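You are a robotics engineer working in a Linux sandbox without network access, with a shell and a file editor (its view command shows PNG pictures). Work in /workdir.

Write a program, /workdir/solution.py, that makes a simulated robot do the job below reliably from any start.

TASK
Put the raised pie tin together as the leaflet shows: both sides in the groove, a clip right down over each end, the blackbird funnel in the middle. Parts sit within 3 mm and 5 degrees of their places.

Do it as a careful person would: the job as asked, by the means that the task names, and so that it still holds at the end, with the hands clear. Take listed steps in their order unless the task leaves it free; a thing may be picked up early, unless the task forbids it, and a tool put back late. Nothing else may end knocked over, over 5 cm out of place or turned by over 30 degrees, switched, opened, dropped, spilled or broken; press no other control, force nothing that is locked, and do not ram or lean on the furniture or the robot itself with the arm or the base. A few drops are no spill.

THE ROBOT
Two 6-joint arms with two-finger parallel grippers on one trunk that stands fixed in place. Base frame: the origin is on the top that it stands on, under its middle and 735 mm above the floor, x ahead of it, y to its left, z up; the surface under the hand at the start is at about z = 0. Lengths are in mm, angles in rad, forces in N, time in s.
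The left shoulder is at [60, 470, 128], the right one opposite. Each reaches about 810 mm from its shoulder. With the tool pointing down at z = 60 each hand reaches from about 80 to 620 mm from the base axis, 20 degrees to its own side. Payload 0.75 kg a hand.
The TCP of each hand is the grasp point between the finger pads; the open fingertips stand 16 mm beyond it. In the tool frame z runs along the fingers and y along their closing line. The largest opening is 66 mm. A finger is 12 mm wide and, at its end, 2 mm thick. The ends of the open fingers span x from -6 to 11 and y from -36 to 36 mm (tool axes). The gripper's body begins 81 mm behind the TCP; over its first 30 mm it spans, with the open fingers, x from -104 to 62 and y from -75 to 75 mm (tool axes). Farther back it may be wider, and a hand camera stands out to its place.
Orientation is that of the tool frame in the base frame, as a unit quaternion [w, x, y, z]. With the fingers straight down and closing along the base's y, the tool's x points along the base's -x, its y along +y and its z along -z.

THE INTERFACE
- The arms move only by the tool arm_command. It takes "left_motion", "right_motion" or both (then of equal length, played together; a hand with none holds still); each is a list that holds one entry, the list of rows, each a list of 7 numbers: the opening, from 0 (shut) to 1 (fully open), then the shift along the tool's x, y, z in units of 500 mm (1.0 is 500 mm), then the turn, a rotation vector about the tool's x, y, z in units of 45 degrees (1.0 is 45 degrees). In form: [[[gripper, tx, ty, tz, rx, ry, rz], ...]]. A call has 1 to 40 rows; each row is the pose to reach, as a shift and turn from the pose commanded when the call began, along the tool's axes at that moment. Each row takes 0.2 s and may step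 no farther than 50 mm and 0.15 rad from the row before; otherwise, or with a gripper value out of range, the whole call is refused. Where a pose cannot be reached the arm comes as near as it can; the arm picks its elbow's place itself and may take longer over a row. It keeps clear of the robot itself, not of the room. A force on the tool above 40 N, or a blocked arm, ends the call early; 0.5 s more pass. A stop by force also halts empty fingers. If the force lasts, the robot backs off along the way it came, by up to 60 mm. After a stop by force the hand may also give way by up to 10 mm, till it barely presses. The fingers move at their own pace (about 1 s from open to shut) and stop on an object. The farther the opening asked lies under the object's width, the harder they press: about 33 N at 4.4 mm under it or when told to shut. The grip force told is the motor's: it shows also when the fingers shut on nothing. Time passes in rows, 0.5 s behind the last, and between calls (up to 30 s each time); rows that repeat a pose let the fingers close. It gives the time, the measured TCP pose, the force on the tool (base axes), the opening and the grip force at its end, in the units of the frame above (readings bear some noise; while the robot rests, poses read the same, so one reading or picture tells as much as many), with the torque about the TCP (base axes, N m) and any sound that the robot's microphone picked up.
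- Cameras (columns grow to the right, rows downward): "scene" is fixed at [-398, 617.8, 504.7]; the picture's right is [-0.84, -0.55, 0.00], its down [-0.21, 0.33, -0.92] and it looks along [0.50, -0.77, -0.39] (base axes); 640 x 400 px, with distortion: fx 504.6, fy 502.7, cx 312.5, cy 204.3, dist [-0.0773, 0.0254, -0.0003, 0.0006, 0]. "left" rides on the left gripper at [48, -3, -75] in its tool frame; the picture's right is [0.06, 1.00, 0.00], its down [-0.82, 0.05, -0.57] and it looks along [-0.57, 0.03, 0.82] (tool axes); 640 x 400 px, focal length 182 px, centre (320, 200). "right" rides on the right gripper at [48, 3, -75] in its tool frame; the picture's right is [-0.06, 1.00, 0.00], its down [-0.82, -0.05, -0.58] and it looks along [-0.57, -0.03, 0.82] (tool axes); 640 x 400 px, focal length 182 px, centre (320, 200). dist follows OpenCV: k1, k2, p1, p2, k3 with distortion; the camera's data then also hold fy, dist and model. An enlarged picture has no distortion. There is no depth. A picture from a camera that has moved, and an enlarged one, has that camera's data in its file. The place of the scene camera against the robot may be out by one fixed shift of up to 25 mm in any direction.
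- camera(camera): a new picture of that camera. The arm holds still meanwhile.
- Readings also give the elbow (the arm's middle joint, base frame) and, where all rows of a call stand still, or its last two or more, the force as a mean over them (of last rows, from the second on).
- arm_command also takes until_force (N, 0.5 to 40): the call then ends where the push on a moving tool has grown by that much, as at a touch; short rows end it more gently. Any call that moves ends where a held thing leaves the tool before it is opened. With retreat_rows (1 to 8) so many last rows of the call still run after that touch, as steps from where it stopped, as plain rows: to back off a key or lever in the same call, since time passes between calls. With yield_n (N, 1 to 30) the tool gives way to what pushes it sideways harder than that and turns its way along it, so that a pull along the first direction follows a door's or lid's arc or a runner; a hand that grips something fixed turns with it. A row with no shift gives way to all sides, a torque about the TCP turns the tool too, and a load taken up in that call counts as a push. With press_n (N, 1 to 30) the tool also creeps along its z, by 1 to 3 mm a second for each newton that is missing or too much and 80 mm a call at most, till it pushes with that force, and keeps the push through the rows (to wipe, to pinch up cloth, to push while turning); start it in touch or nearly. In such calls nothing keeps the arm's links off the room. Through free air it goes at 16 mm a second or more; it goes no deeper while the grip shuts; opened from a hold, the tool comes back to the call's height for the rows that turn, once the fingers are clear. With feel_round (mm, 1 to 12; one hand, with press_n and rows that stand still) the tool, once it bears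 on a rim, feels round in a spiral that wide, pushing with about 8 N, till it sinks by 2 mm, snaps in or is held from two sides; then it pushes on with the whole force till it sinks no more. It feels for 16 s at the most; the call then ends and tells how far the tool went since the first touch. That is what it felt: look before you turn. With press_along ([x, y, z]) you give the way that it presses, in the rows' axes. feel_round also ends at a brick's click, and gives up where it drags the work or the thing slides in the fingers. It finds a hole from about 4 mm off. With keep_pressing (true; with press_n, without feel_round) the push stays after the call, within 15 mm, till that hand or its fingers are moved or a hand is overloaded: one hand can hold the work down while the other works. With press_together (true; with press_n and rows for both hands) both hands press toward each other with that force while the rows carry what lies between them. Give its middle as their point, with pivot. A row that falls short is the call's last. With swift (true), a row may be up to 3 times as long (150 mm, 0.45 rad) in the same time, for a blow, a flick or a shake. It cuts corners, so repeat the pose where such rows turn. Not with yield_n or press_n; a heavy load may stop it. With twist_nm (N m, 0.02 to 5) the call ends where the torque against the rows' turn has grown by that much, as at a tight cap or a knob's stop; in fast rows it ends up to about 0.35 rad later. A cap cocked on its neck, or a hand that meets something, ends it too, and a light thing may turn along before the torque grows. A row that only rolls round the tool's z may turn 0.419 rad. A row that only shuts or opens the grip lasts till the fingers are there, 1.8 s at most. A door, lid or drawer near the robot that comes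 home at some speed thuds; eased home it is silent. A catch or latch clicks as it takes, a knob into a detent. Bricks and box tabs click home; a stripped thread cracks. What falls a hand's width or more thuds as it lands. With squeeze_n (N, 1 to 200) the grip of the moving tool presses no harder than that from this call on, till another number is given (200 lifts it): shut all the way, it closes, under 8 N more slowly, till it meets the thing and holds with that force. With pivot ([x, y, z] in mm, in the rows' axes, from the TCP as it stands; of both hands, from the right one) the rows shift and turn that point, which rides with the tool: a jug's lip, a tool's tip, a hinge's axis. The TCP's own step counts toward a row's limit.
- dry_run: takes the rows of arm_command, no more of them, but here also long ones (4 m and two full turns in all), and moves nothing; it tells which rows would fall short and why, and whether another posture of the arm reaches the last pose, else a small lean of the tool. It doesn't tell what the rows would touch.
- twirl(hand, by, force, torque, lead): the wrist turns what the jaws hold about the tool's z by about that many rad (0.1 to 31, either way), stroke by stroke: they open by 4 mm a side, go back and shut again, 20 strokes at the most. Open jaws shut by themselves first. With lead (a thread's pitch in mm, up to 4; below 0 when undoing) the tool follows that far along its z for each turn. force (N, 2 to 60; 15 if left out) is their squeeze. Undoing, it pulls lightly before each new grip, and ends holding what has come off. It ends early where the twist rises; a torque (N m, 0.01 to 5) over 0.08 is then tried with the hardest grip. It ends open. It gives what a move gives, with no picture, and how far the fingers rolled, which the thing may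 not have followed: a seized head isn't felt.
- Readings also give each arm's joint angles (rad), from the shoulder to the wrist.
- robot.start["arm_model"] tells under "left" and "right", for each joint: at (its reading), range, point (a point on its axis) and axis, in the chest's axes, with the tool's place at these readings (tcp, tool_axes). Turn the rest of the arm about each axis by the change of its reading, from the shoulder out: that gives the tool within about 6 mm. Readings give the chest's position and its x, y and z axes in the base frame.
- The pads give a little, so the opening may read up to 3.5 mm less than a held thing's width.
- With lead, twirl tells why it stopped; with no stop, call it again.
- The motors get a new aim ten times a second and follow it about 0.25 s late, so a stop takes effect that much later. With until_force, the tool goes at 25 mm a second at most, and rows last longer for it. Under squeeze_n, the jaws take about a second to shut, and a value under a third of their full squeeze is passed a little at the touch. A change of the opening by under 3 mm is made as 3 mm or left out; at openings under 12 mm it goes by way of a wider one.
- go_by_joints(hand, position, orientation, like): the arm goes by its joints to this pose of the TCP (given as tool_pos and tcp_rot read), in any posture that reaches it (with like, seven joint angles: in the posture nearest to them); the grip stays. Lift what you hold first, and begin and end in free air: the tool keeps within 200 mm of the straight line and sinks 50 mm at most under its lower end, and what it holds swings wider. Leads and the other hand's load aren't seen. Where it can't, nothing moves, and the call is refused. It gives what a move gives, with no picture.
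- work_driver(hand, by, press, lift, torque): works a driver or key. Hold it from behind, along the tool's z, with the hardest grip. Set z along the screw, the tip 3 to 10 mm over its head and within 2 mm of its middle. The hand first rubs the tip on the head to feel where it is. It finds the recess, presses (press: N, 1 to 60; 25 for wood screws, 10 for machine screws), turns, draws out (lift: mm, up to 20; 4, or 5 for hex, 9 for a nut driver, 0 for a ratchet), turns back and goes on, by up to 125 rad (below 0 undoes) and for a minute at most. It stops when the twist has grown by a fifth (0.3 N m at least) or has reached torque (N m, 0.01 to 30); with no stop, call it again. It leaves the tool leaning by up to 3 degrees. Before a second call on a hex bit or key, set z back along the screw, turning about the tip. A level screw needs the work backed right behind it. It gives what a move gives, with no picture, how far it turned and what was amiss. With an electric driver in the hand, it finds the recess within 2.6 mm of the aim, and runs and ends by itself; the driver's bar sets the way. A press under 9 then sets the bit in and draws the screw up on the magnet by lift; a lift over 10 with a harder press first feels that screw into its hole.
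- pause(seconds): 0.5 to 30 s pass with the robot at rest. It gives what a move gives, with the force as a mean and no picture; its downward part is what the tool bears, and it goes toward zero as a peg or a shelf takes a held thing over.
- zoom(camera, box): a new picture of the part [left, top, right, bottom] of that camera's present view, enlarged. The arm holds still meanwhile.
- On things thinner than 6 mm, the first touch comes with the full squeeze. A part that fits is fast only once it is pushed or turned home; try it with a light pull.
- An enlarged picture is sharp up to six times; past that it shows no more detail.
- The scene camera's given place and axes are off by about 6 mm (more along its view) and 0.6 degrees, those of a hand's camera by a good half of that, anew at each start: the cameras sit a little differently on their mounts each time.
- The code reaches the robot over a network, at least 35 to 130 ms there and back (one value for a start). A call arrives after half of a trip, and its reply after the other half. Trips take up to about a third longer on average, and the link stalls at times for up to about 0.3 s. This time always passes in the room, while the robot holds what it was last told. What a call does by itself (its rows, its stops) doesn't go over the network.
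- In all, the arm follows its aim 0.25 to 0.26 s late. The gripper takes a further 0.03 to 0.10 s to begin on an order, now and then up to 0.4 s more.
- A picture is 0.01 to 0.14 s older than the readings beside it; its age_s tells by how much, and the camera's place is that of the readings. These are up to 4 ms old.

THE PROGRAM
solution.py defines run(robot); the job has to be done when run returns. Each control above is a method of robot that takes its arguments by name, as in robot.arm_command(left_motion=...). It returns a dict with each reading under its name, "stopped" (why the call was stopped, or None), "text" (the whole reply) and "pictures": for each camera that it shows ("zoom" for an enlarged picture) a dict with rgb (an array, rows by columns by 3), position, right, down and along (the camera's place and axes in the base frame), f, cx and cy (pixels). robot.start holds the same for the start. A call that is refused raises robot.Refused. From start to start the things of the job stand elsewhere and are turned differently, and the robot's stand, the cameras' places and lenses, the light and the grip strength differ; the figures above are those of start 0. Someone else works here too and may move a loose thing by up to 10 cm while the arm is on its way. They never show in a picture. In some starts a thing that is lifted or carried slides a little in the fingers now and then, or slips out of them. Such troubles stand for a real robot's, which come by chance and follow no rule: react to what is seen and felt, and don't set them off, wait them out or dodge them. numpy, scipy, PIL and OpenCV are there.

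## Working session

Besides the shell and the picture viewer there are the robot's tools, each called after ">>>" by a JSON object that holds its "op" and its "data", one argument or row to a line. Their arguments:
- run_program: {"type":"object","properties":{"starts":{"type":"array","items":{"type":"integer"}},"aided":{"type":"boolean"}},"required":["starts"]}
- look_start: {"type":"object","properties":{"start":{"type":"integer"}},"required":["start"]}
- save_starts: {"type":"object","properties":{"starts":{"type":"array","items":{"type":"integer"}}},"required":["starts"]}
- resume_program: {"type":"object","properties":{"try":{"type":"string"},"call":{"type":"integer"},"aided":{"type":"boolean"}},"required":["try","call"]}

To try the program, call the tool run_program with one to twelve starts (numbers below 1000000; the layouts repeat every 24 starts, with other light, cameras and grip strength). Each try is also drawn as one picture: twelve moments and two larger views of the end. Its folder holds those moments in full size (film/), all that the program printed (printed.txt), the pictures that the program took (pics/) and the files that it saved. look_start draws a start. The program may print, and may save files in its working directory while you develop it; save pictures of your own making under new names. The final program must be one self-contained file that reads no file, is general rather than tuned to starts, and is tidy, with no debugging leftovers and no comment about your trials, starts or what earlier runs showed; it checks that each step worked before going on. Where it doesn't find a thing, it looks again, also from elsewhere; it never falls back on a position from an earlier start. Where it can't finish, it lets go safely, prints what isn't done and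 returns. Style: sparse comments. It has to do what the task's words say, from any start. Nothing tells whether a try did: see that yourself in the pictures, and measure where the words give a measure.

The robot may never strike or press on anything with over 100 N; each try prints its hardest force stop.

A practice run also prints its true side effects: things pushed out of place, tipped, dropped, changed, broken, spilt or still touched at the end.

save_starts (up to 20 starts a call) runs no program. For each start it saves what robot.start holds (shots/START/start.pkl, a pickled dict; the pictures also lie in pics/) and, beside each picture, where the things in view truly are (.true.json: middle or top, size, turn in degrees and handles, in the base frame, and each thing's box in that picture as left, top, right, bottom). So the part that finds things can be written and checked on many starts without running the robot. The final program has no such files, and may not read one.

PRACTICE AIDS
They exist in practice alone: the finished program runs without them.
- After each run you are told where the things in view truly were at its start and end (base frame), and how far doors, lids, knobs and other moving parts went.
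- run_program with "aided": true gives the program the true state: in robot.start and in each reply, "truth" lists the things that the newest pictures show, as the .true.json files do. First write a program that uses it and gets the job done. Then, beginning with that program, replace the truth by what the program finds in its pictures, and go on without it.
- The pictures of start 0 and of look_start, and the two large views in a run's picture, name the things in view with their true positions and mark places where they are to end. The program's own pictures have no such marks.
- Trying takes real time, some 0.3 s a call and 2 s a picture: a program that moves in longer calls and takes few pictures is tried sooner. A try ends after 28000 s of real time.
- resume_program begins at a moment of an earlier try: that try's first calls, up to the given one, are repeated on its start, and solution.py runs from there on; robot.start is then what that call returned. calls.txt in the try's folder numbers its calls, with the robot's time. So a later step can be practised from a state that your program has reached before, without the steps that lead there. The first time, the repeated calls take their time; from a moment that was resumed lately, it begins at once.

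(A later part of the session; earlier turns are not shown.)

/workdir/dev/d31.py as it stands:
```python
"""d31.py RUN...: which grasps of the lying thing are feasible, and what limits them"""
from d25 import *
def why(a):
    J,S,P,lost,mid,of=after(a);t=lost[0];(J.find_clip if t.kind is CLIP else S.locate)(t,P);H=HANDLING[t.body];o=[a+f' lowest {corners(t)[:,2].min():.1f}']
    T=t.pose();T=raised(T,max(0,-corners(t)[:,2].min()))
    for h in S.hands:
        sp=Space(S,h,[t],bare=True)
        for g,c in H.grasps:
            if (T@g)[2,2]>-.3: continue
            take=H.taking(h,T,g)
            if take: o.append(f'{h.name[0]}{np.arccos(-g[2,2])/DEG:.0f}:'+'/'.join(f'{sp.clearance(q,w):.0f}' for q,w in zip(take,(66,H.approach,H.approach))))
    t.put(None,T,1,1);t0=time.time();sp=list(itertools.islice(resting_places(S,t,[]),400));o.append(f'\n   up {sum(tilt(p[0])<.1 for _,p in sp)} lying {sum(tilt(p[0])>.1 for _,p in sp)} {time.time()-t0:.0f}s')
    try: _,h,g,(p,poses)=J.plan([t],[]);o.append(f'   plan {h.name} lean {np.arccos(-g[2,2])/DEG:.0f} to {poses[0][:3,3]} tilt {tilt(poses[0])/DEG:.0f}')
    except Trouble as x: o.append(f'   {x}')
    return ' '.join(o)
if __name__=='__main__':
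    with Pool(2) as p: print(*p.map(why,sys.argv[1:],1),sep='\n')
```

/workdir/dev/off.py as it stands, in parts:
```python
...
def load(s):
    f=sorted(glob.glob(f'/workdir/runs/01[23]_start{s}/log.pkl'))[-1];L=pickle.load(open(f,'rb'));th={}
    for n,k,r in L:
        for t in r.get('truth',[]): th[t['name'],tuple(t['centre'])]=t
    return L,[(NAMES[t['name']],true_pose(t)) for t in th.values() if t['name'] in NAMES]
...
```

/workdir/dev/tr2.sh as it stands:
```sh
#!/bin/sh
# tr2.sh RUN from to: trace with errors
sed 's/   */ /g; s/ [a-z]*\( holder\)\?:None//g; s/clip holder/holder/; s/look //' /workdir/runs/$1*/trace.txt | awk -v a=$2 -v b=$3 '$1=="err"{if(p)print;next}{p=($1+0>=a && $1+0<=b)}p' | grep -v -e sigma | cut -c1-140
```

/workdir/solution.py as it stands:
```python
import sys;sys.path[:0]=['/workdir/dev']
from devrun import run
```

```bash
cd /workdir/dev && time python d31.py 026_start201 026_start203 031_start429 031_start431:159 2>&1 | cut -c1-700
```

```text
026_start201 lowest -3.8 l70:30/6/26 l70:30/6/30 l90:30/7/30 l110:30/6/30 l70:30/2/27 l70:30/5/30 l90:30/6/30 l110:30/5/30 r110:30/6/30 r110:30/6/30 r110:30/5/30 r110:30/5/30 
   up 107 lying 43 36s    plan left lean 70 to [334.2  69.1   0. ] tilt 0
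026_start203 lowest -3.1 l110:30/8/30 l90:30/10/30 l70:30/10/30 l55:30/10/30 l45:30/-16/24 l45:30/9/30 l55:30/10/30 l70:30/10/30 l90:30/10/30 l110:30/8/30 l110:30/9/30 l90:30/8/30 l70:30/8/30 l55:30/7/30 l45:30/-20/20 l45:30/6/28 l55:30/8/30 l70:30/7/30 l90:30/8/30 l110:30/9/30 r110:30/8/30 r110:30/9/30 
   up 80 lying 17 16s    plan left lean 45 to [315.5  16.5   0. ] tilt 0
031_start429 lowest -0.2 l110:30/5/30 l90:21/-0/8 l70:-19/-21/-14 l55:-19/-30/-11 l45:-39/-28/-17 l45:-31/-29/-13 l55:-19/-30/-13 l70:-21/-19/-11 l90:30/-0/13 l110:30/5/30 l110:30/4/24 l90:21/-6/-1 l70:-20/-21/-17 l55:-6/-27/-16 l45:-54/-29/-15 l45:-45/-30/-15 l55:-13/-29/-15 l70:-16/-19/-16 l90:30/-1/4 l110:30/4/26 r110:30/5/30 r90:21/-0/8 r70:-19/-21/-14 r55:-24/-30/-20 r70:-21/-19/-11 r90:30/-0/13 r110:30/5/30 r110:30/4/24 r90:21/-6/-1 r70:-20/-21/-17 r70:-19/-19/-16 r90:30/-1/4 r110:30/4/26 
   up 98 lying 54 26s    plan left lean 110 to [188.4 239.8  17.5] tilt 92
031_start431:159 lowest -16.8 l110:30/12/12 l90:30/12/14 l70:21/-19/8 l55:3/-39/-12 l55:-3/-10/-3 l70:26/-2/8 l90:30/13/13 l110:22/12/12 l110:30/-1/-1 l90:30/0/0 l70:10/-15/-2 l55:10/-39/-8 l55:10/-17/-9 l70:15/-9/-2 l90:30/0/0 l110:30/-1/-1 
   up 95 lying 22 27s    plan left lean 90 to [187.8 -88.3  17.5] tilt 92
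real	1m30.295s
user	2m41.747s
sys	0m0.653s
```

```bash
cd /workdir && cat > dev/plan.json <<'EOF'
{"201":["funnel",1,0.3],"203":["funnel",1,0.5],"209":["clip",1,0.4],"210":["clip",2,0.5],"220":["funnel",1,0.2],"221":["clip",1,0.6],"213":["side",2,0.2,45]}
EOF
printf "import sys;sys.path[:0]=['/workdir/dev']\nfrom exp_drop import run\n" > solution.py
```

```text
(no output)
```

>>> {"op": "run_program", "data": {
  "starts": [402,412,426,429,431,201,203,209,210,220,221,213],
  "aided": true
}}

```text
start 402: the program ran to its end; ended at 673 s after 337 calls; force stops 0; side effects: none; picture: runs/032_start402/film.png
truly, at the start (base frame, mm): pie tin base middle [189.0, -15.0, 9.0], turned -102.0 degrees; fluted tin side middle [275.0, 274.0, 38.0], turned -106.0 degrees; fluted tin side middle [260.0, -335.0, 38.0], turned 110.0 degrees; copper clip middle [43.0, -165.0, 50.0], turned -77.0 degrees; copper clip middle [57.0, -224.0, 50.0], turned -77.0 degrees; blackbird pie funnel middle [96.0, 243.0, 46.0], turned -141.0 degrees; leaflet middle [500.0, 66.0, 133.0], turned -102.0 degrees; clip holder middle [50.0, -194.0, 33.0], turned -77.0 degrees
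truly, at the end (base frame, mm): pie tin base middle [189.0, -15.0, 9.0], turned -102.0 degrees; fluted tin side middle [214.0, -20.0, 42.0], turned -102.0 degrees; fluted tin side middle [165.0, -9.0, 42.0], turned 78.0 degrees; copper clip middle [170.0, -103.0, 63.0], turned -103.0 degrees; copper clip middle [209.0, 73.0, 63.0], turned -102.0 degrees; blackbird pie funnel middle [190.0, -15.0, 57.0], turned 77.0 degrees; clip holder middle [49.0, -195.0, 33.0], turned -78.0 degrees
the first side: the side slipped out

start 412: the program ran to its end; ended at 934 s after 426 calls; force stops 0; side effects: none; picture: runs/032_start412/film.png
truly, at the start (base frame, mm): pie tin base middle [201.0, 31.0, 9.0], turned -145.0 degrees; fluted tin side middle [85.0, 340.0, 38.0], turned 7.0 degrees; fluted tin side middle [310.0, -195.0, 38.0], turned 32.0 degrees; copper clip middle [88.0, -177.0, 50.0], turned -94.0 degrees; copper clip middle [83.0, -237.0, 50.0], turned -94.0 degrees; blackbird pie funnel middle [95.0, 200.0, 46.0], turned -108.0 degrees; leaflet middle [499.0, 123.0, 133.0], turned -82.0 degrees; clip holder middle [86.0, -207.0, 33.0], turned -94.0 degrees
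truly, at the end (base frame, mm): pie tin base middle [201.0, 31.0, 9.0], turned -145.0 degrees; fluted tin side middle [216.0, 11.0, 42.0], turned -145.0 degrees; fluted tin side middle [187.0, 51.0, 42.0], turned 35.0 degrees; copper clip middle [128.0, -20.0, 63.0], turned 35.0 degrees; copper clip middle [275.0, 84.0, 63.0], turned 35.0 degrees; blackbird pie funnel middle [201.0, 31.0, 57.0], turned 35.0 degrees; clip holder middle [86.0, -207.0, 33.0], turned -94.0 degrees; leaflet middle [499.0, 123.0, 133.0], turned -82.0 degrees
the first side: the side slipped out

start 426: the program ran to its end; ended at 163 s after 85 calls; force stops 0; side effects: none; picture: runs/032_start426/film.png
truly, at the start (base frame, mm): pie tin base middle [189.0, -15.0, 9.0], turned -102.0 degrees; fluted tin side middle [275.0, 274.0, 38.0], turned -106.0 degrees; fluted tin side middle [260.0, -335.0, 38.0], turned 110.0 degrees; copper clip middle [43.0, -165.0, 50.0], turned -77.0 degrees; copper clip middle [57.0, -224.0, 50.0], turned -77.0 degrees; blackbird pie funnel middle [96.0, 243.0, 46.0], turned -141.0 degrees; leaflet middle [500.0, 66.0, 133.0], turned -102.0 degrees
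truly, at the end (base frame, mm): pie tin base middle [189.0, -15.0, 9.0], turned -102.0 degrees; fluted tin side middle [275.0, 274.0, 38.0], turned -106.0 degrees; fluted tin side middle [260.0, -335.0, 38.0], turned 110.0 degrees; copper clip middle [43.0, -165.0, 50.0], turned -77.0 degrees; copper clip middle [57.0, -224.0, 50.0], turned -77.0 degrees; blackbird pie funnel middle [96.0, 243.0, 46.0], turned -141.0 degrees; clip holder middle [50.0, -194.0, 33.0], turned -77.0 degrees; leaflet middle [500.0, 66.0, 133.0], turned -102.0 degrees
the funnel: the left hand stopped: stopped in row 22 (left hand): the arm was blocked; the commanded pose is now the measured one
the funnel: the left hand stopped: stopped in row 19 (left hand): the arm was blocked; the commanded pose is now the measured one
the funnel: the left hand stopped: stopped in row 19 (left hand): the arm was blocked; the commanded pose is now the measured one
the funnel: the left hand stopped: stopped in row 18 (left hand): the arm was blocked; the commanded pose is now the measured one
the funnel: the left hand stopped: out of reach
the funnel: the left hand stopped: stopped in row 18 (left hand): the arm was blocked; the commanded pose is now the measured one
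the funnel: the left hand stopped: stopped in row 18 (left hand): the arm was blocked; the commanded pose is now the measured one
the funnel: the left hand stopped: stopped in row 18 (left hand): the arm was blocked; the commanded pose is now the measured one
the funnel: the left hand stopped: out of reach
Not done: the funnel, the first side, the second side, the first clip, the second clip
clearing the hands: the left hand stopped: stopped in row 29 (left hand): the arm was blocked; the commanded pose is now the measured one
clearing the hands: the left hand stopped: stopped in row 27 (left hand): the arm was blocked; the commanded pose is now the measured one
clearing the hands: the left hand stopped: stopped in row 23 (left hand): the arm was blocked; the commanded pose is now the measured one
clearing the hands: the left hand stopped: stopped in row 22 (left hand): the arm was blocked; the commanded pose is now the measured one
clearing the hands: the left hand stopped: stopped in row 22 (left hand): the arm was blocked; the commanded pose is now the measured one
clearing the hands: the left hand stopped: stopped in row 22 (left hand): the arm was blocked; the commanded pose is now the measured one
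clearing the hands: the left hand stopped: stopped in row 22 (left hand): the arm was blocked; the commanded pose is now the measured one
clearing the hands: the left hand stopped: stopped in row 22 (left hand): the arm was blocked; the commanded pose is now the measured one
clearing the hands: the left hand stopped: stopped in row 22 (left hand): the arm was blocked; the commanded pose is now the measured one
Not done: the hands aren't clear

start 429: the program ran to its end; ended at 557 s after 288 calls; force stops 0; side effects: none; picture: runs/032_start429/film.png
truly, at the start (base frame, mm): pie tin base middle [183.0, -56.0, 9.0], turned -84.0 degrees; fluted tin side middle [196.0, 315.0, 38.0], turned 30.0 degrees; fluted tin side middle [272.0, -340.0, 38.0], turned 92.0 degrees; copper clip middle [9.0, -188.0, 50.0], turned -85.0 degrees; copper clip middle [14.0, -248.0, 50.0], turned -85.0 degrees; blackbird pie funnel middle [120.0, 96.0, 46.0], turned 93.0 degrees
truly, at the end (base frame, mm): pie tin base middle [183.0, -57.0, 9.0], turned -84.0 degrees; fluted tin side middle [159.0, -60.0, 42.0], turned 96.0 degrees; fluted tin side middle [208.0, -54.0, 42.0], turned -84.0 degrees; copper clip middle [193.0, -147.0, 63.0], turned -85.0 degrees; copper clip middle [175.0, 31.0, 63.0], turned -85.0 degrees; blackbird pie funnel middle [184.0, -57.0, 57.0], turned 95.0 degrees; clip holder middle [11.0, -218.0, 33.0], turned -85.0 degrees

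start 431: the program ran to its end; ended at 626 s after 302 calls; force stops 0; side effects: none; picture: runs/032_start431/film.png
truly, at the start (base frame, mm): pie tin base middle [203.0, 114.0, 9.0], turned 69.0 degrees; fluted tin side middle [300.0, 364.0, 38.0], turned -155.0 degrees; fluted tin side middle [260.0, -233.0, 38.0], turned 56.0 degrees; copper clip middle [69.0, -156.0, 50.0], turned -110.0 degrees; copper clip middle [49.0, -212.0, 50.0], turned -110.0 degrees; blackbird pie funnel middle [34.0, 315.0, 46.0], turned 6.0 degrees; leaflet middle [501.0, -12.0, 133.0], turned -80.0 degrees; clip holder middle [59.0, -184.0, 33.0], turned -110.0 degrees
truly, at the end (base frame, mm): pie tin base middle [203.0, 114.0, 9.0], turned 69.0 degrees; fluted tin side middle [180.0, 122.0, 42.0], turned 69.0 degrees; fluted tin side middle [227.0, 105.0, 42.0], turned -111.0 degrees; copper clip middle [235.0, 198.0, 63.0], turned 70.0 degrees; copper clip middle [172.0, 30.0, 63.0], turned -110.0 degrees; blackbird pie funnel middle [203.0, 114.0, 57.0], turned 70.0 degrees; clip holder middle [58.0, -183.0, 33.0], turned -108.0 degrees

start 201: the program ran to its end; ended at 630 s after 321 calls; force stops 0; side effects: none; picture: runs/032_start201/film.png
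truly, at the start (base frame, mm): pie tin base middle [228.0, -79.0, 9.0], turned 162.0 degrees; fluted tin side middle [138.0, 211.0, 38.0], turned -93.0 degrees; fluted tin side middle [316.0, -317.0, 38.0], turned 113.0 degrees; copper clip middle [66.0, -236.0, 50.0], turned -124.0 degrees; copper clip middle [32.0, -286.0, 50.0], turned -124.0 degrees; blackbird pie funnel middle [90.0, 73.0, 46.0], turned 0.0 degrees; clip holder middle [49.0, -261.0, 33.0], turned -124.0 degrees
truly, at the end (base frame, mm): pie tin base middle [175.0, -56.0, 9.0], turned 162.0 degrees; fluted tin side middle [183.0, -32.0, 42.0], turned -18.0 degrees; fluted tin side middle [167.0, -79.0, 42.0], turned 162.0 degrees; copper clip middle [261.0, -84.0, 63.0], turned -17.0 degrees; copper clip middle [90.0, -28.0, 63.0], turned 163.0 degrees; blackbird pie funnel middle [175.0, -56.0, 57.0], turned -18.0 degrees; clip holder middle [49.0, -261.0, 33.0], turned -124.0 degrees
the funnel: exp: dropped

start 203: the program ran to its end; ended at 1282 s after 571 calls; force stops 0; side effects: none; picture: runs/032_start203/film.png
truly, at the start (base frame, mm): pie tin base middle [209.0, -28.0, 9.0], turned -56.0 degrees; fluted tin side middle [179.0, 253.0, 38.0], turned 175.0 degrees; fluted tin side middle [290.0, -343.0, 38.0], turned 3.0 degrees; copper clip middle [109.0, -201.0, 50.0], turned -66.0 degrees; copper clip middle [134.0, -256.0, 50.0], turned -66.0 degrees; blackbird pie funnel middle [36.0, 151.0, 46.0], turned -105.0 degrees; clip holder middle [122.0, -228.0, 33.0], turned -66.0 degrees; leaflet middle [471.0, -62.0, 133.0], turned -91.0 degrees
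truly, at the end (base frame, mm): pie tin base middle [209.0, -29.0, 9.0], turned -56.0 degrees; fluted tin side middle [230.0, -16.0, 42.0], turned -56.0 degrees; fluted tin side middle [189.0, -43.0, 42.0], turned 124.0 degrees; copper clip middle [159.0, 46.0, 63.0], turned -56.0 degrees; copper clip middle [260.0, -104.0, 63.0], turned 124.0 degrees; blackbird pie funnel middle [209.0, -29.0, 57.0], turned 124.0 degrees; clip holder middle [121.0, -228.0, 33.0], turned -66.0 degrees
the funnel: exp: dropped
the funnel: the funnel slipped out
the funnel: the funnel isn't where it was
the second side: the side isn't where it was

start 209: the program ran to its end; ended at 901 s after 358 calls; force stops 0; side effects: none; picture: runs/032_start209/film.png
truly, at the start (base frame, mm): pie tin base middle [253.0, 63.0, 9.0], turned 88.0 degrees; fluted tin side middle [333.0, 355.0, 38.0], turned 47.0 degrees; fluted tin side middle [283.0, -281.0, 38.0], turned -100.0 degrees; copper clip middle [124.0, -118.0, 50.0], turned -64.0 degrees; copper clip middle [150.0, -172.0, 50.0], turned -64.0 degrees; blackbird pie funnel middle [158.0, 238.0, 46.0], turned 21.0 degrees; leaflet middle [495.0, -67.0, 133.0], turned -103.0 degrees; clip holder middle [137.0, -145.0, 33.0], turned -64.0 degrees
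truly, at the end (base frame, mm): pie tin base middle [254.0, 62.0, 9.0], turned 87.0 degrees; fluted tin side middle [229.0, 63.0, 42.0], turned 88.0 degrees; fluted tin side middle [278.0, 61.0, 42.0], turned -93.0 degrees; copper clip middle [124.0, -119.0, 50.0], turned -64.0 degrees; copper clip middle [180.0, -136.0, 34.0], turned -80.0 degrees; blackbird pie funnel middle [254.0, 62.0, 57.0], turned 87.0 degrees; clip holder middle [137.0, -146.0, 33.0], turned -64.0 degrees
the first clip: exp: dropped
the first clip: the clip isn't where it was
the first clip: the clip isn't where it was
the first clip: no hand can move the clip
the first clip: no hand can move the clip
the first clip: no hand can move the clip
the first clip: no hand can move the clip
the first clip: no hand can move the clip
the first clip: no hand can move the clip
Not done: the first clip, the second clip

start 210: the program ran to its end; ended at 1560 s after 568 calls; force stops 0; side effects: none; picture: runs/032_start210/film.png
truly, at the start (base frame, mm): pie tin base middle [189.0, -15.0, 9.0], turned -102.0 degrees; fluted tin side middle [275.0, 274.0, 38.0], turned -106.0 degrees; fluted tin side middle [260.0, -335.0, 38.0], turned 110.0 degrees; copper clip middle [43.0, -165.0, 50.0], turned -77.0 degrees; copper clip middle [57.0, -224.0, 50.0], turned -77.0 degrees; blackbird pie funnel middle [96.0, 243.0, 46.0], turned -141.0 degrees; leaflet middle [500.0, 66.0, 133.0], turned -102.0 degrees
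truly, at the end (base frame, mm): pie tin base middle [190.0, -17.0, 9.0], turned -102.0 degrees; fluted tin side middle [165.0, -12.0, 42.0], turned 78.0 degrees; fluted tin side middle [214.0, -22.0, 42.0], turned -102.0 degrees; copper clip middle [170.0, -104.0, 63.0], turned -102.0 degrees; copper clip middle [108.0, -27.0, 34.0], turned -95.0 degrees; blackbird pie funnel middle [190.0, -17.0, 57.0], turned 75.0 degrees; clip holder middle [49.0, -195.0, 33.0], turned -77.0 degrees
the second clip: exp: dropped
the second clip: the clip isn't where it was
the second clip: the clip isn't where it was
the second clip: the clip isn't where it was
the second clip: the clip isn't where it was
the second clip: the clip isn't where it was
the second clip: the clip isn't where it was
the second clip: the clip isn't where it was
the second clip: the clip isn't where it was
Not done: the second clip

start 220: the program ran to its end; ended at 1161 s after 515 calls; force stops 0; side effects: none; picture: runs/032_start220/film.png
truly, at the start (base frame, mm): pie tin base middle [201.0, 31.0, 9.0], turned -145.0 degrees; fluted tin side middle [85.0, 340.0, 38.0], turned 7.0 degrees; fluted tin side middle [310.0, -195.0, 38.0], turned 32.0 degrees; copper clip middle [88.0, -177.0, 50.0], turned -94.0 degrees; copper clip middle [83.0, -237.0, 50.0], turned -94.0 degrees; blackbird pie funnel middle [95.0, 200.0, 46.0], turned -108.0 degrees; leaflet middle [499.0, 123.0, 133.0], turned -82.0 degrees; clip holder middle [86.0, -207.0, 33.0], turned -94.0 degrees
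truly, at the end (base frame, mm): pie tin base middle [201.0, 31.0, 9.0], turned -145.0 degrees; fluted tin side middle [187.0, 51.0, 42.0], turned 35.0 degrees; fluted tin side middle [215.0, 10.0, 42.0], turned -145.0 degrees; copper clip middle [275.0, 81.0, 63.0], turned 35.0 degrees; copper clip middle [128.0, -21.0, 63.0], turned -145.0 degrees; blackbird pie funnel middle [202.0, 32.0, 57.0], turned -144.0 degrees; clip holder middle [85.0, -208.0, 33.0], turned -94.0 degrees; leaflet middle [499.0, 123.0, 133.0], turned -82.0 degrees
the funnel: exp: dropped
the funnel: the funnel isn't where it was
the funnel: the funnel isn't where it was

start 221: the program ran to its end; ended at 1237 s after 512 calls; force stops 0; side effects: none; picture: runs/032_start221/film.png
truly, at the start (base frame, mm): pie tin base middle [192.0, 84.0, 9.0], turned -30.0 degrees; fluted tin side middle [199.0, 319.0, 38.0], turned 51.0 degrees; fluted tin side middle [195.0, -313.0, 38.0], turned -74.0 degrees; copper clip middle [76.0, -208.0, 50.0], turned -106.0 degrees; copper clip middle [59.0, -266.0, 50.0], turned -106.0 degrees; blackbird pie funnel middle [13.0, 192.0, 46.0], turned 51.0 degrees
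truly, at the end (base frame, mm): 
the first clip: exp: dropped
the first clip: the left hand doesn't come to its place
the first clip: the clip isn't where it was
the first clip: the clip isn't where it was
the first clip: can't make out the clip
the first clip: the clip isn't where it was
the first clip: the clip isn't where it was
the first clip: the clip isn't where it was
the first clip: the clip isn't where it was
Not done: the first clip, the second clip

start 213: the program ran to its end; ended at 654 s after 333 calls; force stops 0; side effects: none; picture: runs/032_start213/film.png
truly, at the start (base frame, mm): pie tin base middle [183.0, -56.0, 9.0], turned -84.0 degrees; fluted tin side middle [196.0, 315.0, 38.0], turned 30.0 degrees; fluted tin side middle [272.0, -340.0, 38.0], turned 92.0 degrees; copper clip middle [9.0, -188.0, 50.0], turned -85.0 degrees; copper clip middle [14.0, -248.0, 50.0], turned -85.0 degrees; blackbird pie funnel middle [120.0, 96.0, 46.0], turned 93.0 degrees; leaflet middle [486.0, 48.0, 133.0], turned -96.0 degrees
truly, at the end (base frame, mm): pie tin base middle [183.0, -57.0, 9.0], turned -84.0 degrees; fluted tin side middle [159.0, -59.0, 42.0], turned 96.0 degrees; fluted tin side middle [208.0, -54.0, 42.0], turned -84.0 degrees; copper clip middle [192.0, -145.0, 63.0], turned -84.0 degrees; copper clip middle [175.0, 33.0, 63.0], turned -84.0 degrees; blackbird pie funnel middle [184.0, -57.0, 57.0], turned 94.0 degrees; clip holder middle [12.0, -218.0, 33.0], turned -85.0 degrees
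the second side: exp: dropped
the second side: the right hand stopped: stopped in row 10 (right hand): the arm was blocked (upper arm on something outside); the commanded pose is now the measured one
the second side: the right hand stopped: stopped in row 7 (right hand): the arm was blocked (upper arm on something outside); the commanded pose is now the measured one
```

```bash
cd /workdir/dev && cat > j1.py <<'EOF'
import pickle,sys,numpy as np
np.set_printoptions(precision=2,suppress=True,linewidth=170)
run,h,a,b=sys.argv[1],sys.argv[2],int(sys.argv[3]),int(sys.argv[4])
L=pickle.load(open(f'/workdir/runs/{run}/log.pkl','rb'))
for i,(n,k,r) in enumerate(L[a:b],a):
    if isinstance(r,dict) and n not in('zoom','camera'):
        m=k.get(h+'_motion') if k else None
        print(i,n,len(m[0]) if m else '',np.array(r[h+'_joint angles']),np.array(r[h+'_tool_pos']).round(),np.array(r[h+'_elbow']).round(),(r.get('stopped') or '')[:50])
    elif not isinstance(r,dict): print(i,n,str(r)[:200])
EOF
python j1.py 032_start426 left 0 14; echo; python j1.py 031_start426 left 0 16; python - <<'EOF'
import pickle
s=pickle.load(open('/workdir/runs/032_start426/log.pkl','rb'))[0][2]
for j in s['arm_model']['left']['joints'] if 'joints' in s['arm_model']['left'] else []: print(j['at'],j['range'])
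EOF
```

```text
0 start  [1.13 0.92 0.   0.15 0.   2.09 1.12] [288. -14. 207.] [177. 222. 263.] 
1 pause  [1.13 0.92 0.   0.15 0.   2.09 1.12] [288. -14. 207.] [177. 222. 263.] 
2 go_by_joints  [1.13 0.97 0.   0.04 0.   2.15 1.12] [286. -10. 208.] [180. 216. 248.] 
3 arm_command 22 [ 0.93  0.82  0.    0.04 -0.05  2.2   0.9 ] [365.  71. 285.] [214. 261. 289.] stopped in row 22 (left hand): the arm was blocked
4 pause  [ 0.93  0.82  0.    0.05 -0.05  2.2   0.9 ] [365.  71. 285.] [214. 261. 290.] 
5 go_by_joints  [ 0.93  0.8   0.    0.08 -0.05  2.18  0.9 ] [366.  69. 285.] [213. 263. 293.] 
6 pause  [ 0.93  0.81  0.    0.08 -0.05  2.18  0.9 ] [366.  69. 285.] [213. 263. 293.] 
7 go_by_joints  [ 0.93  0.82  0.    0.04 -0.05  2.21  0.9 ] [365.  72. 286.] [215. 261. 289.] 
8 arm_command 19 [ 0.9   0.79  0.    0.06 -0.06  2.2   0.87] [378.  85. 295.] [219. 270. 296.] stopped in row 19 (left hand): the arm was blocked
9 pause  [ 0.9   0.79  0.    0.04 -0.06  2.21  0.87] [376.  87. 302.] [219. 270. 297.] 
10 go_by_joints  [ 0.9   0.78  0.    0.05 -0.06  2.2   0.87] [377.  87. 303.] [218. 272. 300.] 
11 pause  [ 0.9   0.79  0.    0.04 -0.06  2.2   0.87] [377.  87. 303.] [219. 271. 297.] 
12 go_by_joints  [ 0.9   0.79  0.    0.04 -0.06  2.21  0.87] [376.  88. 304.] [218. 271. 298.] 
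13 arm_command 19 [ 0.87  0.76  0.    0.03 -0.06  2.21  0.83] [386. 103. 317.] [222. 279. 304.] stopped in row 19 (left hand): the arm was blocked

0 start  [1.13 0.92 0.   0.15 0.   2.09 1.12] [288. -14. 207.] [177. 222. 263.] 
1 arm_command 23 [ 0.97  0.83  0.    0.03 -0.02  2.21  0.95] [348.  57. 280.] [209. 254. 285.] stopped in row 23 (left hand): the arm was blocked
2 pause  [ 0.97  0.83  0.    0.03 -0.02  2.21  0.95] [348.  57. 280.] [209. 254. 285.] 
3 go_by_joints  [ 0.97  0.8   0.    0.12 -0.02  2.16  0.95] [350.  54. 274.] [206. 258. 294.] 
4 arm_command 21 [ 0.97  0.82  0.    0.05 -0.02  2.2   0.95] [349.  57. 282.] [208. 255. 288.] 
5 pause  [ 0.97  0.82  0.    0.05 -0.02  2.2   0.95] [350.  57. 282.] [208. 255. 288.] 
6 go_by_joints  [ 0.97  0.78  0.    0.16 -0.02  2.14  0.95] [352.  53. 274.] [204. 261. 299.] 
7 arm_command 22 [ 0.8  -0.21  0.    1.66 -0.05  1.65  0.8 ] [279. 259. 272.] [ 57. 473. 434.] 
9 arm_command  [ 0.8  -0.21  0.    1.66 -0.05  1.65  0.8 ] [279. 259. 272.] [ 57. 473. 434.] 
11 arm_command 20 [ 1.14  0.08  0.    1.35  0.02  1.65 -0.26] [222. 112. 263.] [ 96. 394. 422.] 
13 arm_command 20 [ 0.74 -0.15  0.    1.61  0.17  1.86  0.78] [241. 260. 275.] [ 69. 462. 434.] 
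15 arm_command 9 [ 0.72 -0.19  0.    1.75  0.3   2.04  0.62] [185. 290. 267.] [ 60. 470. 434.] 
```

```bash
cd /workdir/runs && grep -H "slipped out\|has slid" */trace.txt */printed.txt 2>/dev/null | sed 's#/[a-z]*.txt:# #' | awk '{print $1, $(NF-2), $(NF-1), $NF}' | sort | uniq -c | awk '{printf "%s(%s %s %s)x%s; ",$2,$3,$4,$5,$1}'; echo; cd ../dev; python - <<'EOF'
import pickle,glob
o=[]
for d in sorted(glob.glob('/workdir/runs/0[23]*/log.pkl')):
    try:
        s=pickle.load(open(d,'rb'))[0][2]
        o.append((min(s['left_joint angles'][3],s['right_joint angles'][3]),d.split('/')[-2]))
    except Exception as e: pass
print(sorted(o)[:14],len(o))
EOF
```

```text
021_start49(funnel slipped out)x2; 022_start50(side slipped out)x2; 023_start71(side slipped out)x2; 023_start79(side slipped out)x2; 023_start81(side slipped out)x2; 024_start90(side slipped out)x2; 026_start211(side slipped out)x2; 027_start302(side slipped out)x1; 029_start402(clip slipped out)x2; 029_start406(side slipped out)x2; 030_start412(side slipped out)x6; 030_start417(side slipped out)x2; 031_start422(side slipped out)x4; 031_start426(clip slipped out)x2; 031_start426(side slipped out)x4; 031_start429(funnel slipped out)x2; 031_start431(funnel slipped out)x2; 032_start203(funnel slipped out)x2; 032_start402(side slipped out)x2; 032_start412(side slipped out)x2; 
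[(0.155, '031_start426'), (0.155, '032_start426'), (0.208, '021_start57'), (0.251, '029_start404'), (0.251, '030_start404'), (0.253, '020_start13'), (0.255, '031_start423'), (0.269, '026_start205'), (0.274, '023_start74'), (0.281, '031_start424'), (0.29, '029_start410'), (0.311, '030_start420'), (0.372, '022_start70'), (0.372, '024_start86')] 122
```

```bash
cd /workdir/dev && for s in 209 221; do echo == $s; k=$(grep -n "exp: drop at" ../runs/032_start$s/trace.txt | head -1 | cut -d: -f2 | awk '{print $1}'); sh tr2.sh 032_start$s $k 9999 | head -48; done
```

```text
== 209
264 exp: drop at [ 176. -138. 90.]
266 TROUBLE exp: dropped
284 searched [-604. 704.] 8 [('clip', True)] cl28/32s4 cl45/72s4 cl53/73s4 cl31/66s1 cl50/75s1 cl30/35s1
285 left 685
 err clip[-16.9 -25.8 -46.7 -87.3]t0
287 right 704 clip:False cl22/74s1 cl0/34s1
 err clip[-16.9 -25.8 -46.7 -87.3]t0
289 right 692 clip:False cl22/69s1 cl5/44s1
 err clip[-16.9 -25.8 -46.7 -87.3]t0
289 TROUBLE the clip isn't where it was
305 searched [-604. 704.] 8 [('clip', True)] cl11/45s2 cl21/41s2 cl11/56s4 cl15/27s4 cl22/45s5 cl13/45s3
306 left 615 clip:False cl18/44s1 cl19/44s1
 err clip[-14.7 0.8 -27.5 -88.2]t0
308 right 688 clip:False cl3/69s2 cl4/68s1
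 err clip[-14.7 0.8 -27.5 -88.2]t0
308 TROUBLE the clip isn't where it was
324 searched [-604. 704.] 8 [('clip', True)] cl27/31s4 cl45/72s4 cl32/51s4 cl36/65s2 cl56/87s2 cl36/45s2
325 left 672 clip:True cl20/30s3 cl19/31s1
 err clip[-20. -17.3 -45.3 -89.6]t0
327 right 679 clip:False cl25/72s2 cl27/72s1
 err clip[-20. -17.3 -45.3 -89.6]t0
329 right 734 clip:False cl24/68s2 cl1/34s0
 err clip[-20. -17.3 -45.3 -89.6]t0
331 right 698 clip:True cl33/39s0
 err clip[-19.9 -17.8 -45.2 -89.4]t0
331 TROUBLE no hand can move the clip
332 left 672
 err clip[-19.9 -17.8 -45.2 -89.4]t0
334 right 726 clip:True cl28/34s1
 err clip[-19.9 -17.7 -45.2 -89. ]t0
336 right 731 clip:False cl23/67s2 cl18/53s1
 err clip[-19.9 -17.7 -45.2 -89. ]t0
336 TROUBLE no hand can move the clip
337 left 672 clip:True cl15/22s1 cl10/21s1
 err clip[-19.9 -17.7 -45.2 -89.5]t0
339 right 735 clip:False cl23/67s3 cl1/36s1
 err clip[-19.9 -17.7 -45.2 -89.5]t0
341 right 672 clip:True cl27/71s3 cl26/61s1
 err clip[-19.5 -17. -43.9 89.9]t0
341 TROUBLE no hand can move the clip
342 left 676 clip:True cl21/30s1 cl18/27s1
 err clip[-19.6 -17. -44. 89.7]t0
344 right 679 clip:True cl27/71s1 cl28/71s1
 err clip[-19.5 -16.9 -43.9 89.6]t0
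346 right 756 clip:False cl28/75s1 cl27/75s0
 err clip[-19.5 -16.9 -43.9 89.6]t0
346 TROUBLE no hand can move the clip
347 left 672 clip:True cl22/30s1 cl18/26s1
== 221
215 exp: drop at [137. -92. 90.]
217 TROUBLE exp: dropped
235 searched [-652. 656.] 8 [('clip', True)] cl65/79s3 cl70/79s4 cl17/21s2 cl93/120s2 cl15/19s2 cl15/19s2
236 left 864 cl9/17s1 cl10/16s1
 err clip[-5.3 0.7 1.3 -4.4]t89
238 right 880 clip:True cl49/76s1 cl51/76s1
 err clip[-5.1 0.5 1.5 -3.8]t89
238 clip left [ 0. 12. 69.] 40 None
241 reviewed si53/60s3 fu41/60s1 fu51/66s1 cl98/104s2 cl54/79s1 cl83/101s1
242 left 1084 clip:True cl90/93s2
 err clip[-5. 0.9 0.8 -2.6]t89
246 left 1086 clip:True cl92/93s2
 err clip[-5. 0.9 0.7 -2.1]t89
248 left 1068 clip:True cl91/106s2
 err clip[-5. 1. 0.7 -1.6]t89
250 left 1037
 err clip[-5. 1. 0.7 -1.6]t89
252 left 955 clip:True cl87/90s2
 err clip[-4.9 1. 0.6 -1. ]t89
254 left 749 clip:True cl89/92s2
 err clip[-4.9 1. 0.6 -0.8]t89
266 TROUBLE the left hand doesn't come to its place
270 left 419 clip:True cl49/77s1 cl49/78s0
 err clip[-4.9 1. 0.6 -0.8]t89
270 clip right [ 0. 13. 68.] -70 None
273 reviewed si78/83s1 fu20/127s1 fu30/136s1 fu45/137s1 cl56/111s3 cl61/96s1
273 clip left [ 0. 14. 66.] 56 None
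276 reviewed cl44/77s1 si8/24s1 si10/24s0 si7/21s0 cl91/98s2 cl65/79s1
277 left 1047 clip:True cl98/98s2
 err clip[-4.6 1.5 0.2 -0.4]t89
281 left 930 clip:True cl98/98s1
 err clip[-4.6 1.5 0.2 -0.3]t89
283 left 864 clip:True cl97/97s1
 err clip[-4.6 1.6 0.2 -0.2]t89
285 left 789 clip:True cl90/92s2
 err clip[-4.6 1.6 0.2 -0. ]t89
287 left 708 clip:True cl87/90s2
 err clip[-4.6 1.6 0.2 0.2]t89
288 settle 1 [[0.2, -0.5, -0.1]]
289 gripped 7.8 [ 0.2 -0.4 -0.4 -0. 0. 0. ]
291 left 692 clip:True cl28/29s2
 err clip[-4.5 2. 0.4 1.4]t89
291 lifted 7.8 [ 0.8 0. 1.1 0.3 -1.1 0.5]
299 left 685 clip:True cl29/30s0
 err clip[-6.4 -1.4 2.3 0.8]t179
300 over the table [318. 198. 0.] 0
300 down [-0. -0. 17.8] [-0.3 -0.1 2.3]
301 down [ 0.6 1. 15.4] [0. 0. 2.4]
```

```bash
cd /workdir && cat src/p5.py; cd dev; sh tr2.sh 032_start221 301 9999 | grep -v "down \[" | head -24
```

```text
# ---------------------------------------------------------------- search

WORKSPACE = np.array([[-150, -540], [660, 540]])


def around(thing, reach):
    return thing.pose()[:2, 3] + [[-reach], [reach]]


def strip(xs, ys):
    return box(xs, ys, (0,))[:, :2]


def both_arcs(radius, count):
    half = arc(radius, 0, count)[0][:, :2]
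    return np.vstack([half, -half])


def board(xs, z):
    return strip(xs, (-97 + 0.52 * z,))


# What a body looks like from above: (feature, height, points, weight).
LOOKS = {
    BASE: [("pale", 4, np.vstack([both_arcs(103, 10), both_arcs(75, 5)]), 0.5),
           ("pale", 4, both_arcs(118, 14), -0.5)],
    SIDE: [("ridge", 75, np.vstack([arc(WALL_RADIUS, 0, 20)[0][:, :2], strip((-98, -89, 89, 98), (0,))]), 0.9),
           ("ridge", 75, np.vstack([arc(WALL_RADIUS + d, 0, 8, 0.85)[0][:, :2] for d in (-11, 11)]), -0.3),
           ("pale", 75, np.vstack([arc(WALL_RADIUS + d, 0, 6, 0.85)[0][:, :2] for d in (-12, 12)]), -0.15)],
    HOLDER: [("pale", 10, strip(np.linspace(-49, 49, 7), (-19, 19)), 0.4),
             ("pale", 8, np.vstack([strip(np.linspace(-48, 48, 5), (-35, 35)), strip((-65, 65), (-18, 0, 18))]), -0.35),
             ("yellow", 76, strip((-30, 30), (0,)), 0.25)],
    FUNNEL: [("yellow", 97, strip((0,), (0,)), 0.4), ("dark", 50, 36 * circle(10)[:, :2], -0.24)]
    + [("dark", z, strip((0,), (0,)), 0.12) for z in (30, 50, 70)],
    FALLEN_SIDE: [("pale", z, strip((-x, x), ys), weight) for x, z in ((20, 3), (55, 20), (90, 49))
                  for ys, weight in (((-28, 0, 28), 0.17), ((-48, 48), -0.13))]
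    + [("pale", 49, strip((-113, 113), (-25, 0, 25)), -0.1)],
    FALLEN_FUNNEL: [("table", 18, np.vstack([strip((-40, -25, -10, 5), (-8, 8)), strip((20, 35), (0,))]), -0.35),
                    ("table", 18, np.vstack([strip((-30, -10, 10), (-25, 25)), strip((25, 40), (-19, 19))]), 0.3),
                    ("pale", 24, strip((-41,), (-7, 0, 7)), 0.15), ("yellow", 14, strip((52,), (0,)), 0.2)],
    FALLEN_CLIP: [(name, 10, strip(np.linspace(-28, 28, 7), ys), weight * share)
                  for name, weight in (("yellow", 0.7), ("pale", 0.3)) for ys, share in (((-4, 4), 0.55), ((-16, 16), -0.45))],
    LEAFLET: [("pale", z, board(np.linspace(-200, 200, 9), z), 0.15) for z in (20, 70)]
    + [("pale", z, board((-222, 222), z), -0.15) for z in (20, 70)]
    + [("pale", 0, strip(np.linspace(-200, 200, 9), (-112,)), -0.4)],
}
BEAK = [("yellow", 93.5, np.vstack([strip((-1.6, 1.6), (-0.5, 6.8)), strip((0,), (-2, 5.5))]), 0.3),
        ("yellow", 96, strip((0,), (-0.8, 9.1)), 0.15), ("yellow", 98, strip((0,), (-1.2, 10.6)), 0.1),
        ("yellow", 82.3, strip((-10.4, 10.4), (0, 2)), 0.15),
        ("yellow", 93, np.vstack([strip((-4.8, 4.8), (-2, 2, 6, 10)), strip((0,), (-5.5,))]), -0.3)]
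LEAST_SCORE = {BASE: 0.5, SIDE: 0.5, HOLDER: 0.45, FUNNEL: 0.35, LEAFLET: 0.74,
               FALLEN_SIDE: 0.5, FALLEN_FUNNEL: 0.5, FALLEN_CLIP: 0.5}


def features(picture):
    """Maps from -1 (absent) to 1 (present) over a whole picture, and where the robot isn't in the way."""
    colours = picture.colours
    warm, red = warmth(colours), cv2.GaussianBlur(colours[..., 0], (0, 0), 0.6)
    background = cv2.morphologyEx(red, cv2.MORPH_OPEN, np.ones((5, 5)))
    maps = {"pale": ramp(warm, 0.07, 0.15) * ramp(red, 0.5, 0.8),
            "ridge": ramp((red - background) / (background + 0.2), 0.05, 0.35),
            "yellow": ramp(warm, 0.36, 0.5),
            "table": ramp(colours[..., 2] / (colours[..., 1] + 0.01), 0.82, 0.92),
            "dark": ramp(colours[..., 2], 0.7, 0.45)}
    pixels = np.stack(np.meshgrid(*(np.arange(4, n, 8) for n in picture.size)), -1)
    rays = np.dstack([(pixels - picture.centre) / picture.f, np.ones(pixels.shape[:2])]).reshape(-1, 3)
    hidden = np.zeros(len(rays), bool)
    for body, T in picture.robot():
        back = inverse(T)
        hidden |= body.hides(back[:3, 3], apply(back, 500 * rays), 2.0)
    free = cv2.resize(1.0 - hidden.reshape(pixels.shape[:2]), tuple(picture.size), interpolation=cv2.INTER_NEAREST)
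    return {name: (2 * m - 1).astype(np.float32) for name, m in maps.items()}, free.astype(np.float32)


def top_view(pictures, name, z, grid):
    """A feature on a level plane, averaged over the pictures."""
    total = weights = 0
    for picture in pictures:
        picture.features = picture.features or features(picture)
        maps, free = picture.features
        eye = picture.pose()
        points = apply(inverse(eye), np.dstack([grid, np.full(grid.shape[:2], z)]))
        pixels = picture.project(points).astype(np.float32)
        steepness = (eye[2, 3] - z) / np.linalg.norm(points, axis=-1)
        weight = cv2.remap(free, pixels, None, cv2.INTER_NEAREST) * (points[..., 2] > 15) * ramp(steepness, 0.3, 0.6)
        image = maps[name]
        if name in ("ridge", "yellow"):
            image = cv2.dilate(image, np.ones((3, 3)))
        total, weights = total + weight * cv2.remap(image, pixels, None, cv2.INTER_LINEAR), weights + weight
    return (total / (weights + 0.2)).astype(np.float32)


def room_edge(pictures, side):
    """How far the arms may go to one side: a wall may stand just beyond the table's end."""
    ys = np.arange(578, 700, 4.0)
    grid = np.stack(np.meshgrid(np.arange(200, 320, 10.0), side * ys, indexing="ij"), -1)
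    table = np.median(top_view(pictures, "table", 0, grid), 0) > 0.1
    return side * (ys[np.argmin([*table[:-1], False])] + 22)


def likely_poses(look, pictures, region, cell=3.0, count=8):
    """The best (score, pose) of something that stands on the table."""
    border = int(max(np.linalg.norm(points, axis=1).max() for _, _, points, _ in look) / cell) + 1
    xs, ys = (np.arange(low - border * cell, high + border * cell, cell) for low, high in region.T)
    grid = np.stack(np.meshgrid(xs, ys, indexing="ij"), -1)
    layers = [(top_view(pictures, name, z, grid), points, weight) for name, z, points, weight in look]
    n, m = len(xs) - 2 * border, len(ys) - 2 * border
    best, yaws = np.full((n, m), -1.0), np.zeros((n, m))
    for yaw in np.arange(0, 360, 3) * DEG:
        score = 0
        for layer, points, weight in layers:
            cells = (points @ rot_z(yaw)[:2, :2].T / cell).round().astype(int) + border
            score = score + weight / len(cells) * sum(layer[i:i + n, j:j + m] for i, j in cells)
        yaws[score > best] = yaw
        best = np.maximum(best, score)
    best, found = cv2.GaussianBlur(best, (0, 0), 0.7), []
    for _ in range(count):
        i, j = np.unravel_index(best.argmax(), best.shape)
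        found.append((best[i, j], pose([*grid[i + border, j + border], 0], rot_z(yaws[i, j]))))
        best[max(0, i - 10):i + 11, max(0, j - 10):j + 11] = -1
    return found
329 searched [-652. 656.] 8 [('clip', True)] cl42/84s1 cl13/24s2 cl33/78s1 cl56/107s2 cl40/84s1 cl13/28s2
329 clip left [ 3. 0. 66.] 0 base
332 reviewed cl44/85s2 cl49/96s1
333 left 1086 clip:False cl31/94s1 cl25/70s3
335 right 1066 cl48/77s3 cl58/77s2
337 right 1084 cl41/78s3 cl50/77s2
339 right 1084 cl36/77s2 cl54/77s2
341 right 1084 clip:False cl35/79s2 cl40/78s1
341 TROUBLE the clip isn't where it was
357 searched [-652. 656.] 8 [('clip', True)] cl34/84s1 cl17/31s2 cl34/82s2 cl52/107s2 cl44/86s2 cl16/31s2
357 clip left [-3. 0. 66.] 0 base
360 reviewed fu7/112s0 fu13/112s2 fu17/117s1 cl44/90s1 cl49/97s1 cl80/96s2
361 left 1084 clip:False cl29/81s2 cl35/85s2
363 right 1056 cl40/77s3 cl48/77s2
365 right 1084 cl38/78s3 cl52/78s2
367 right 1084 clip:False cl31/78s2 cl46/77s2
367 TROUBLE the clip isn't where it was
383 searched [-652. 656.] 8 [('clip', True)] cl48/84s1 cl10/16s2 cl28/80s1 cl52/107s2 cl48/84s1 cl10/15s2
383 clip left [ 4. 0. 66.] 8 base
386 reviewed cl27/36s3 cl28/38s1
387 left 1086 cl18/37s3 cl25/38s4
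389 right 1084 cl45/77s3 cl57/78s2
391 right 1086 cl43/77s3 cl47/78s2
393 right 1084 cl38/79s1 cl42/78s1
```

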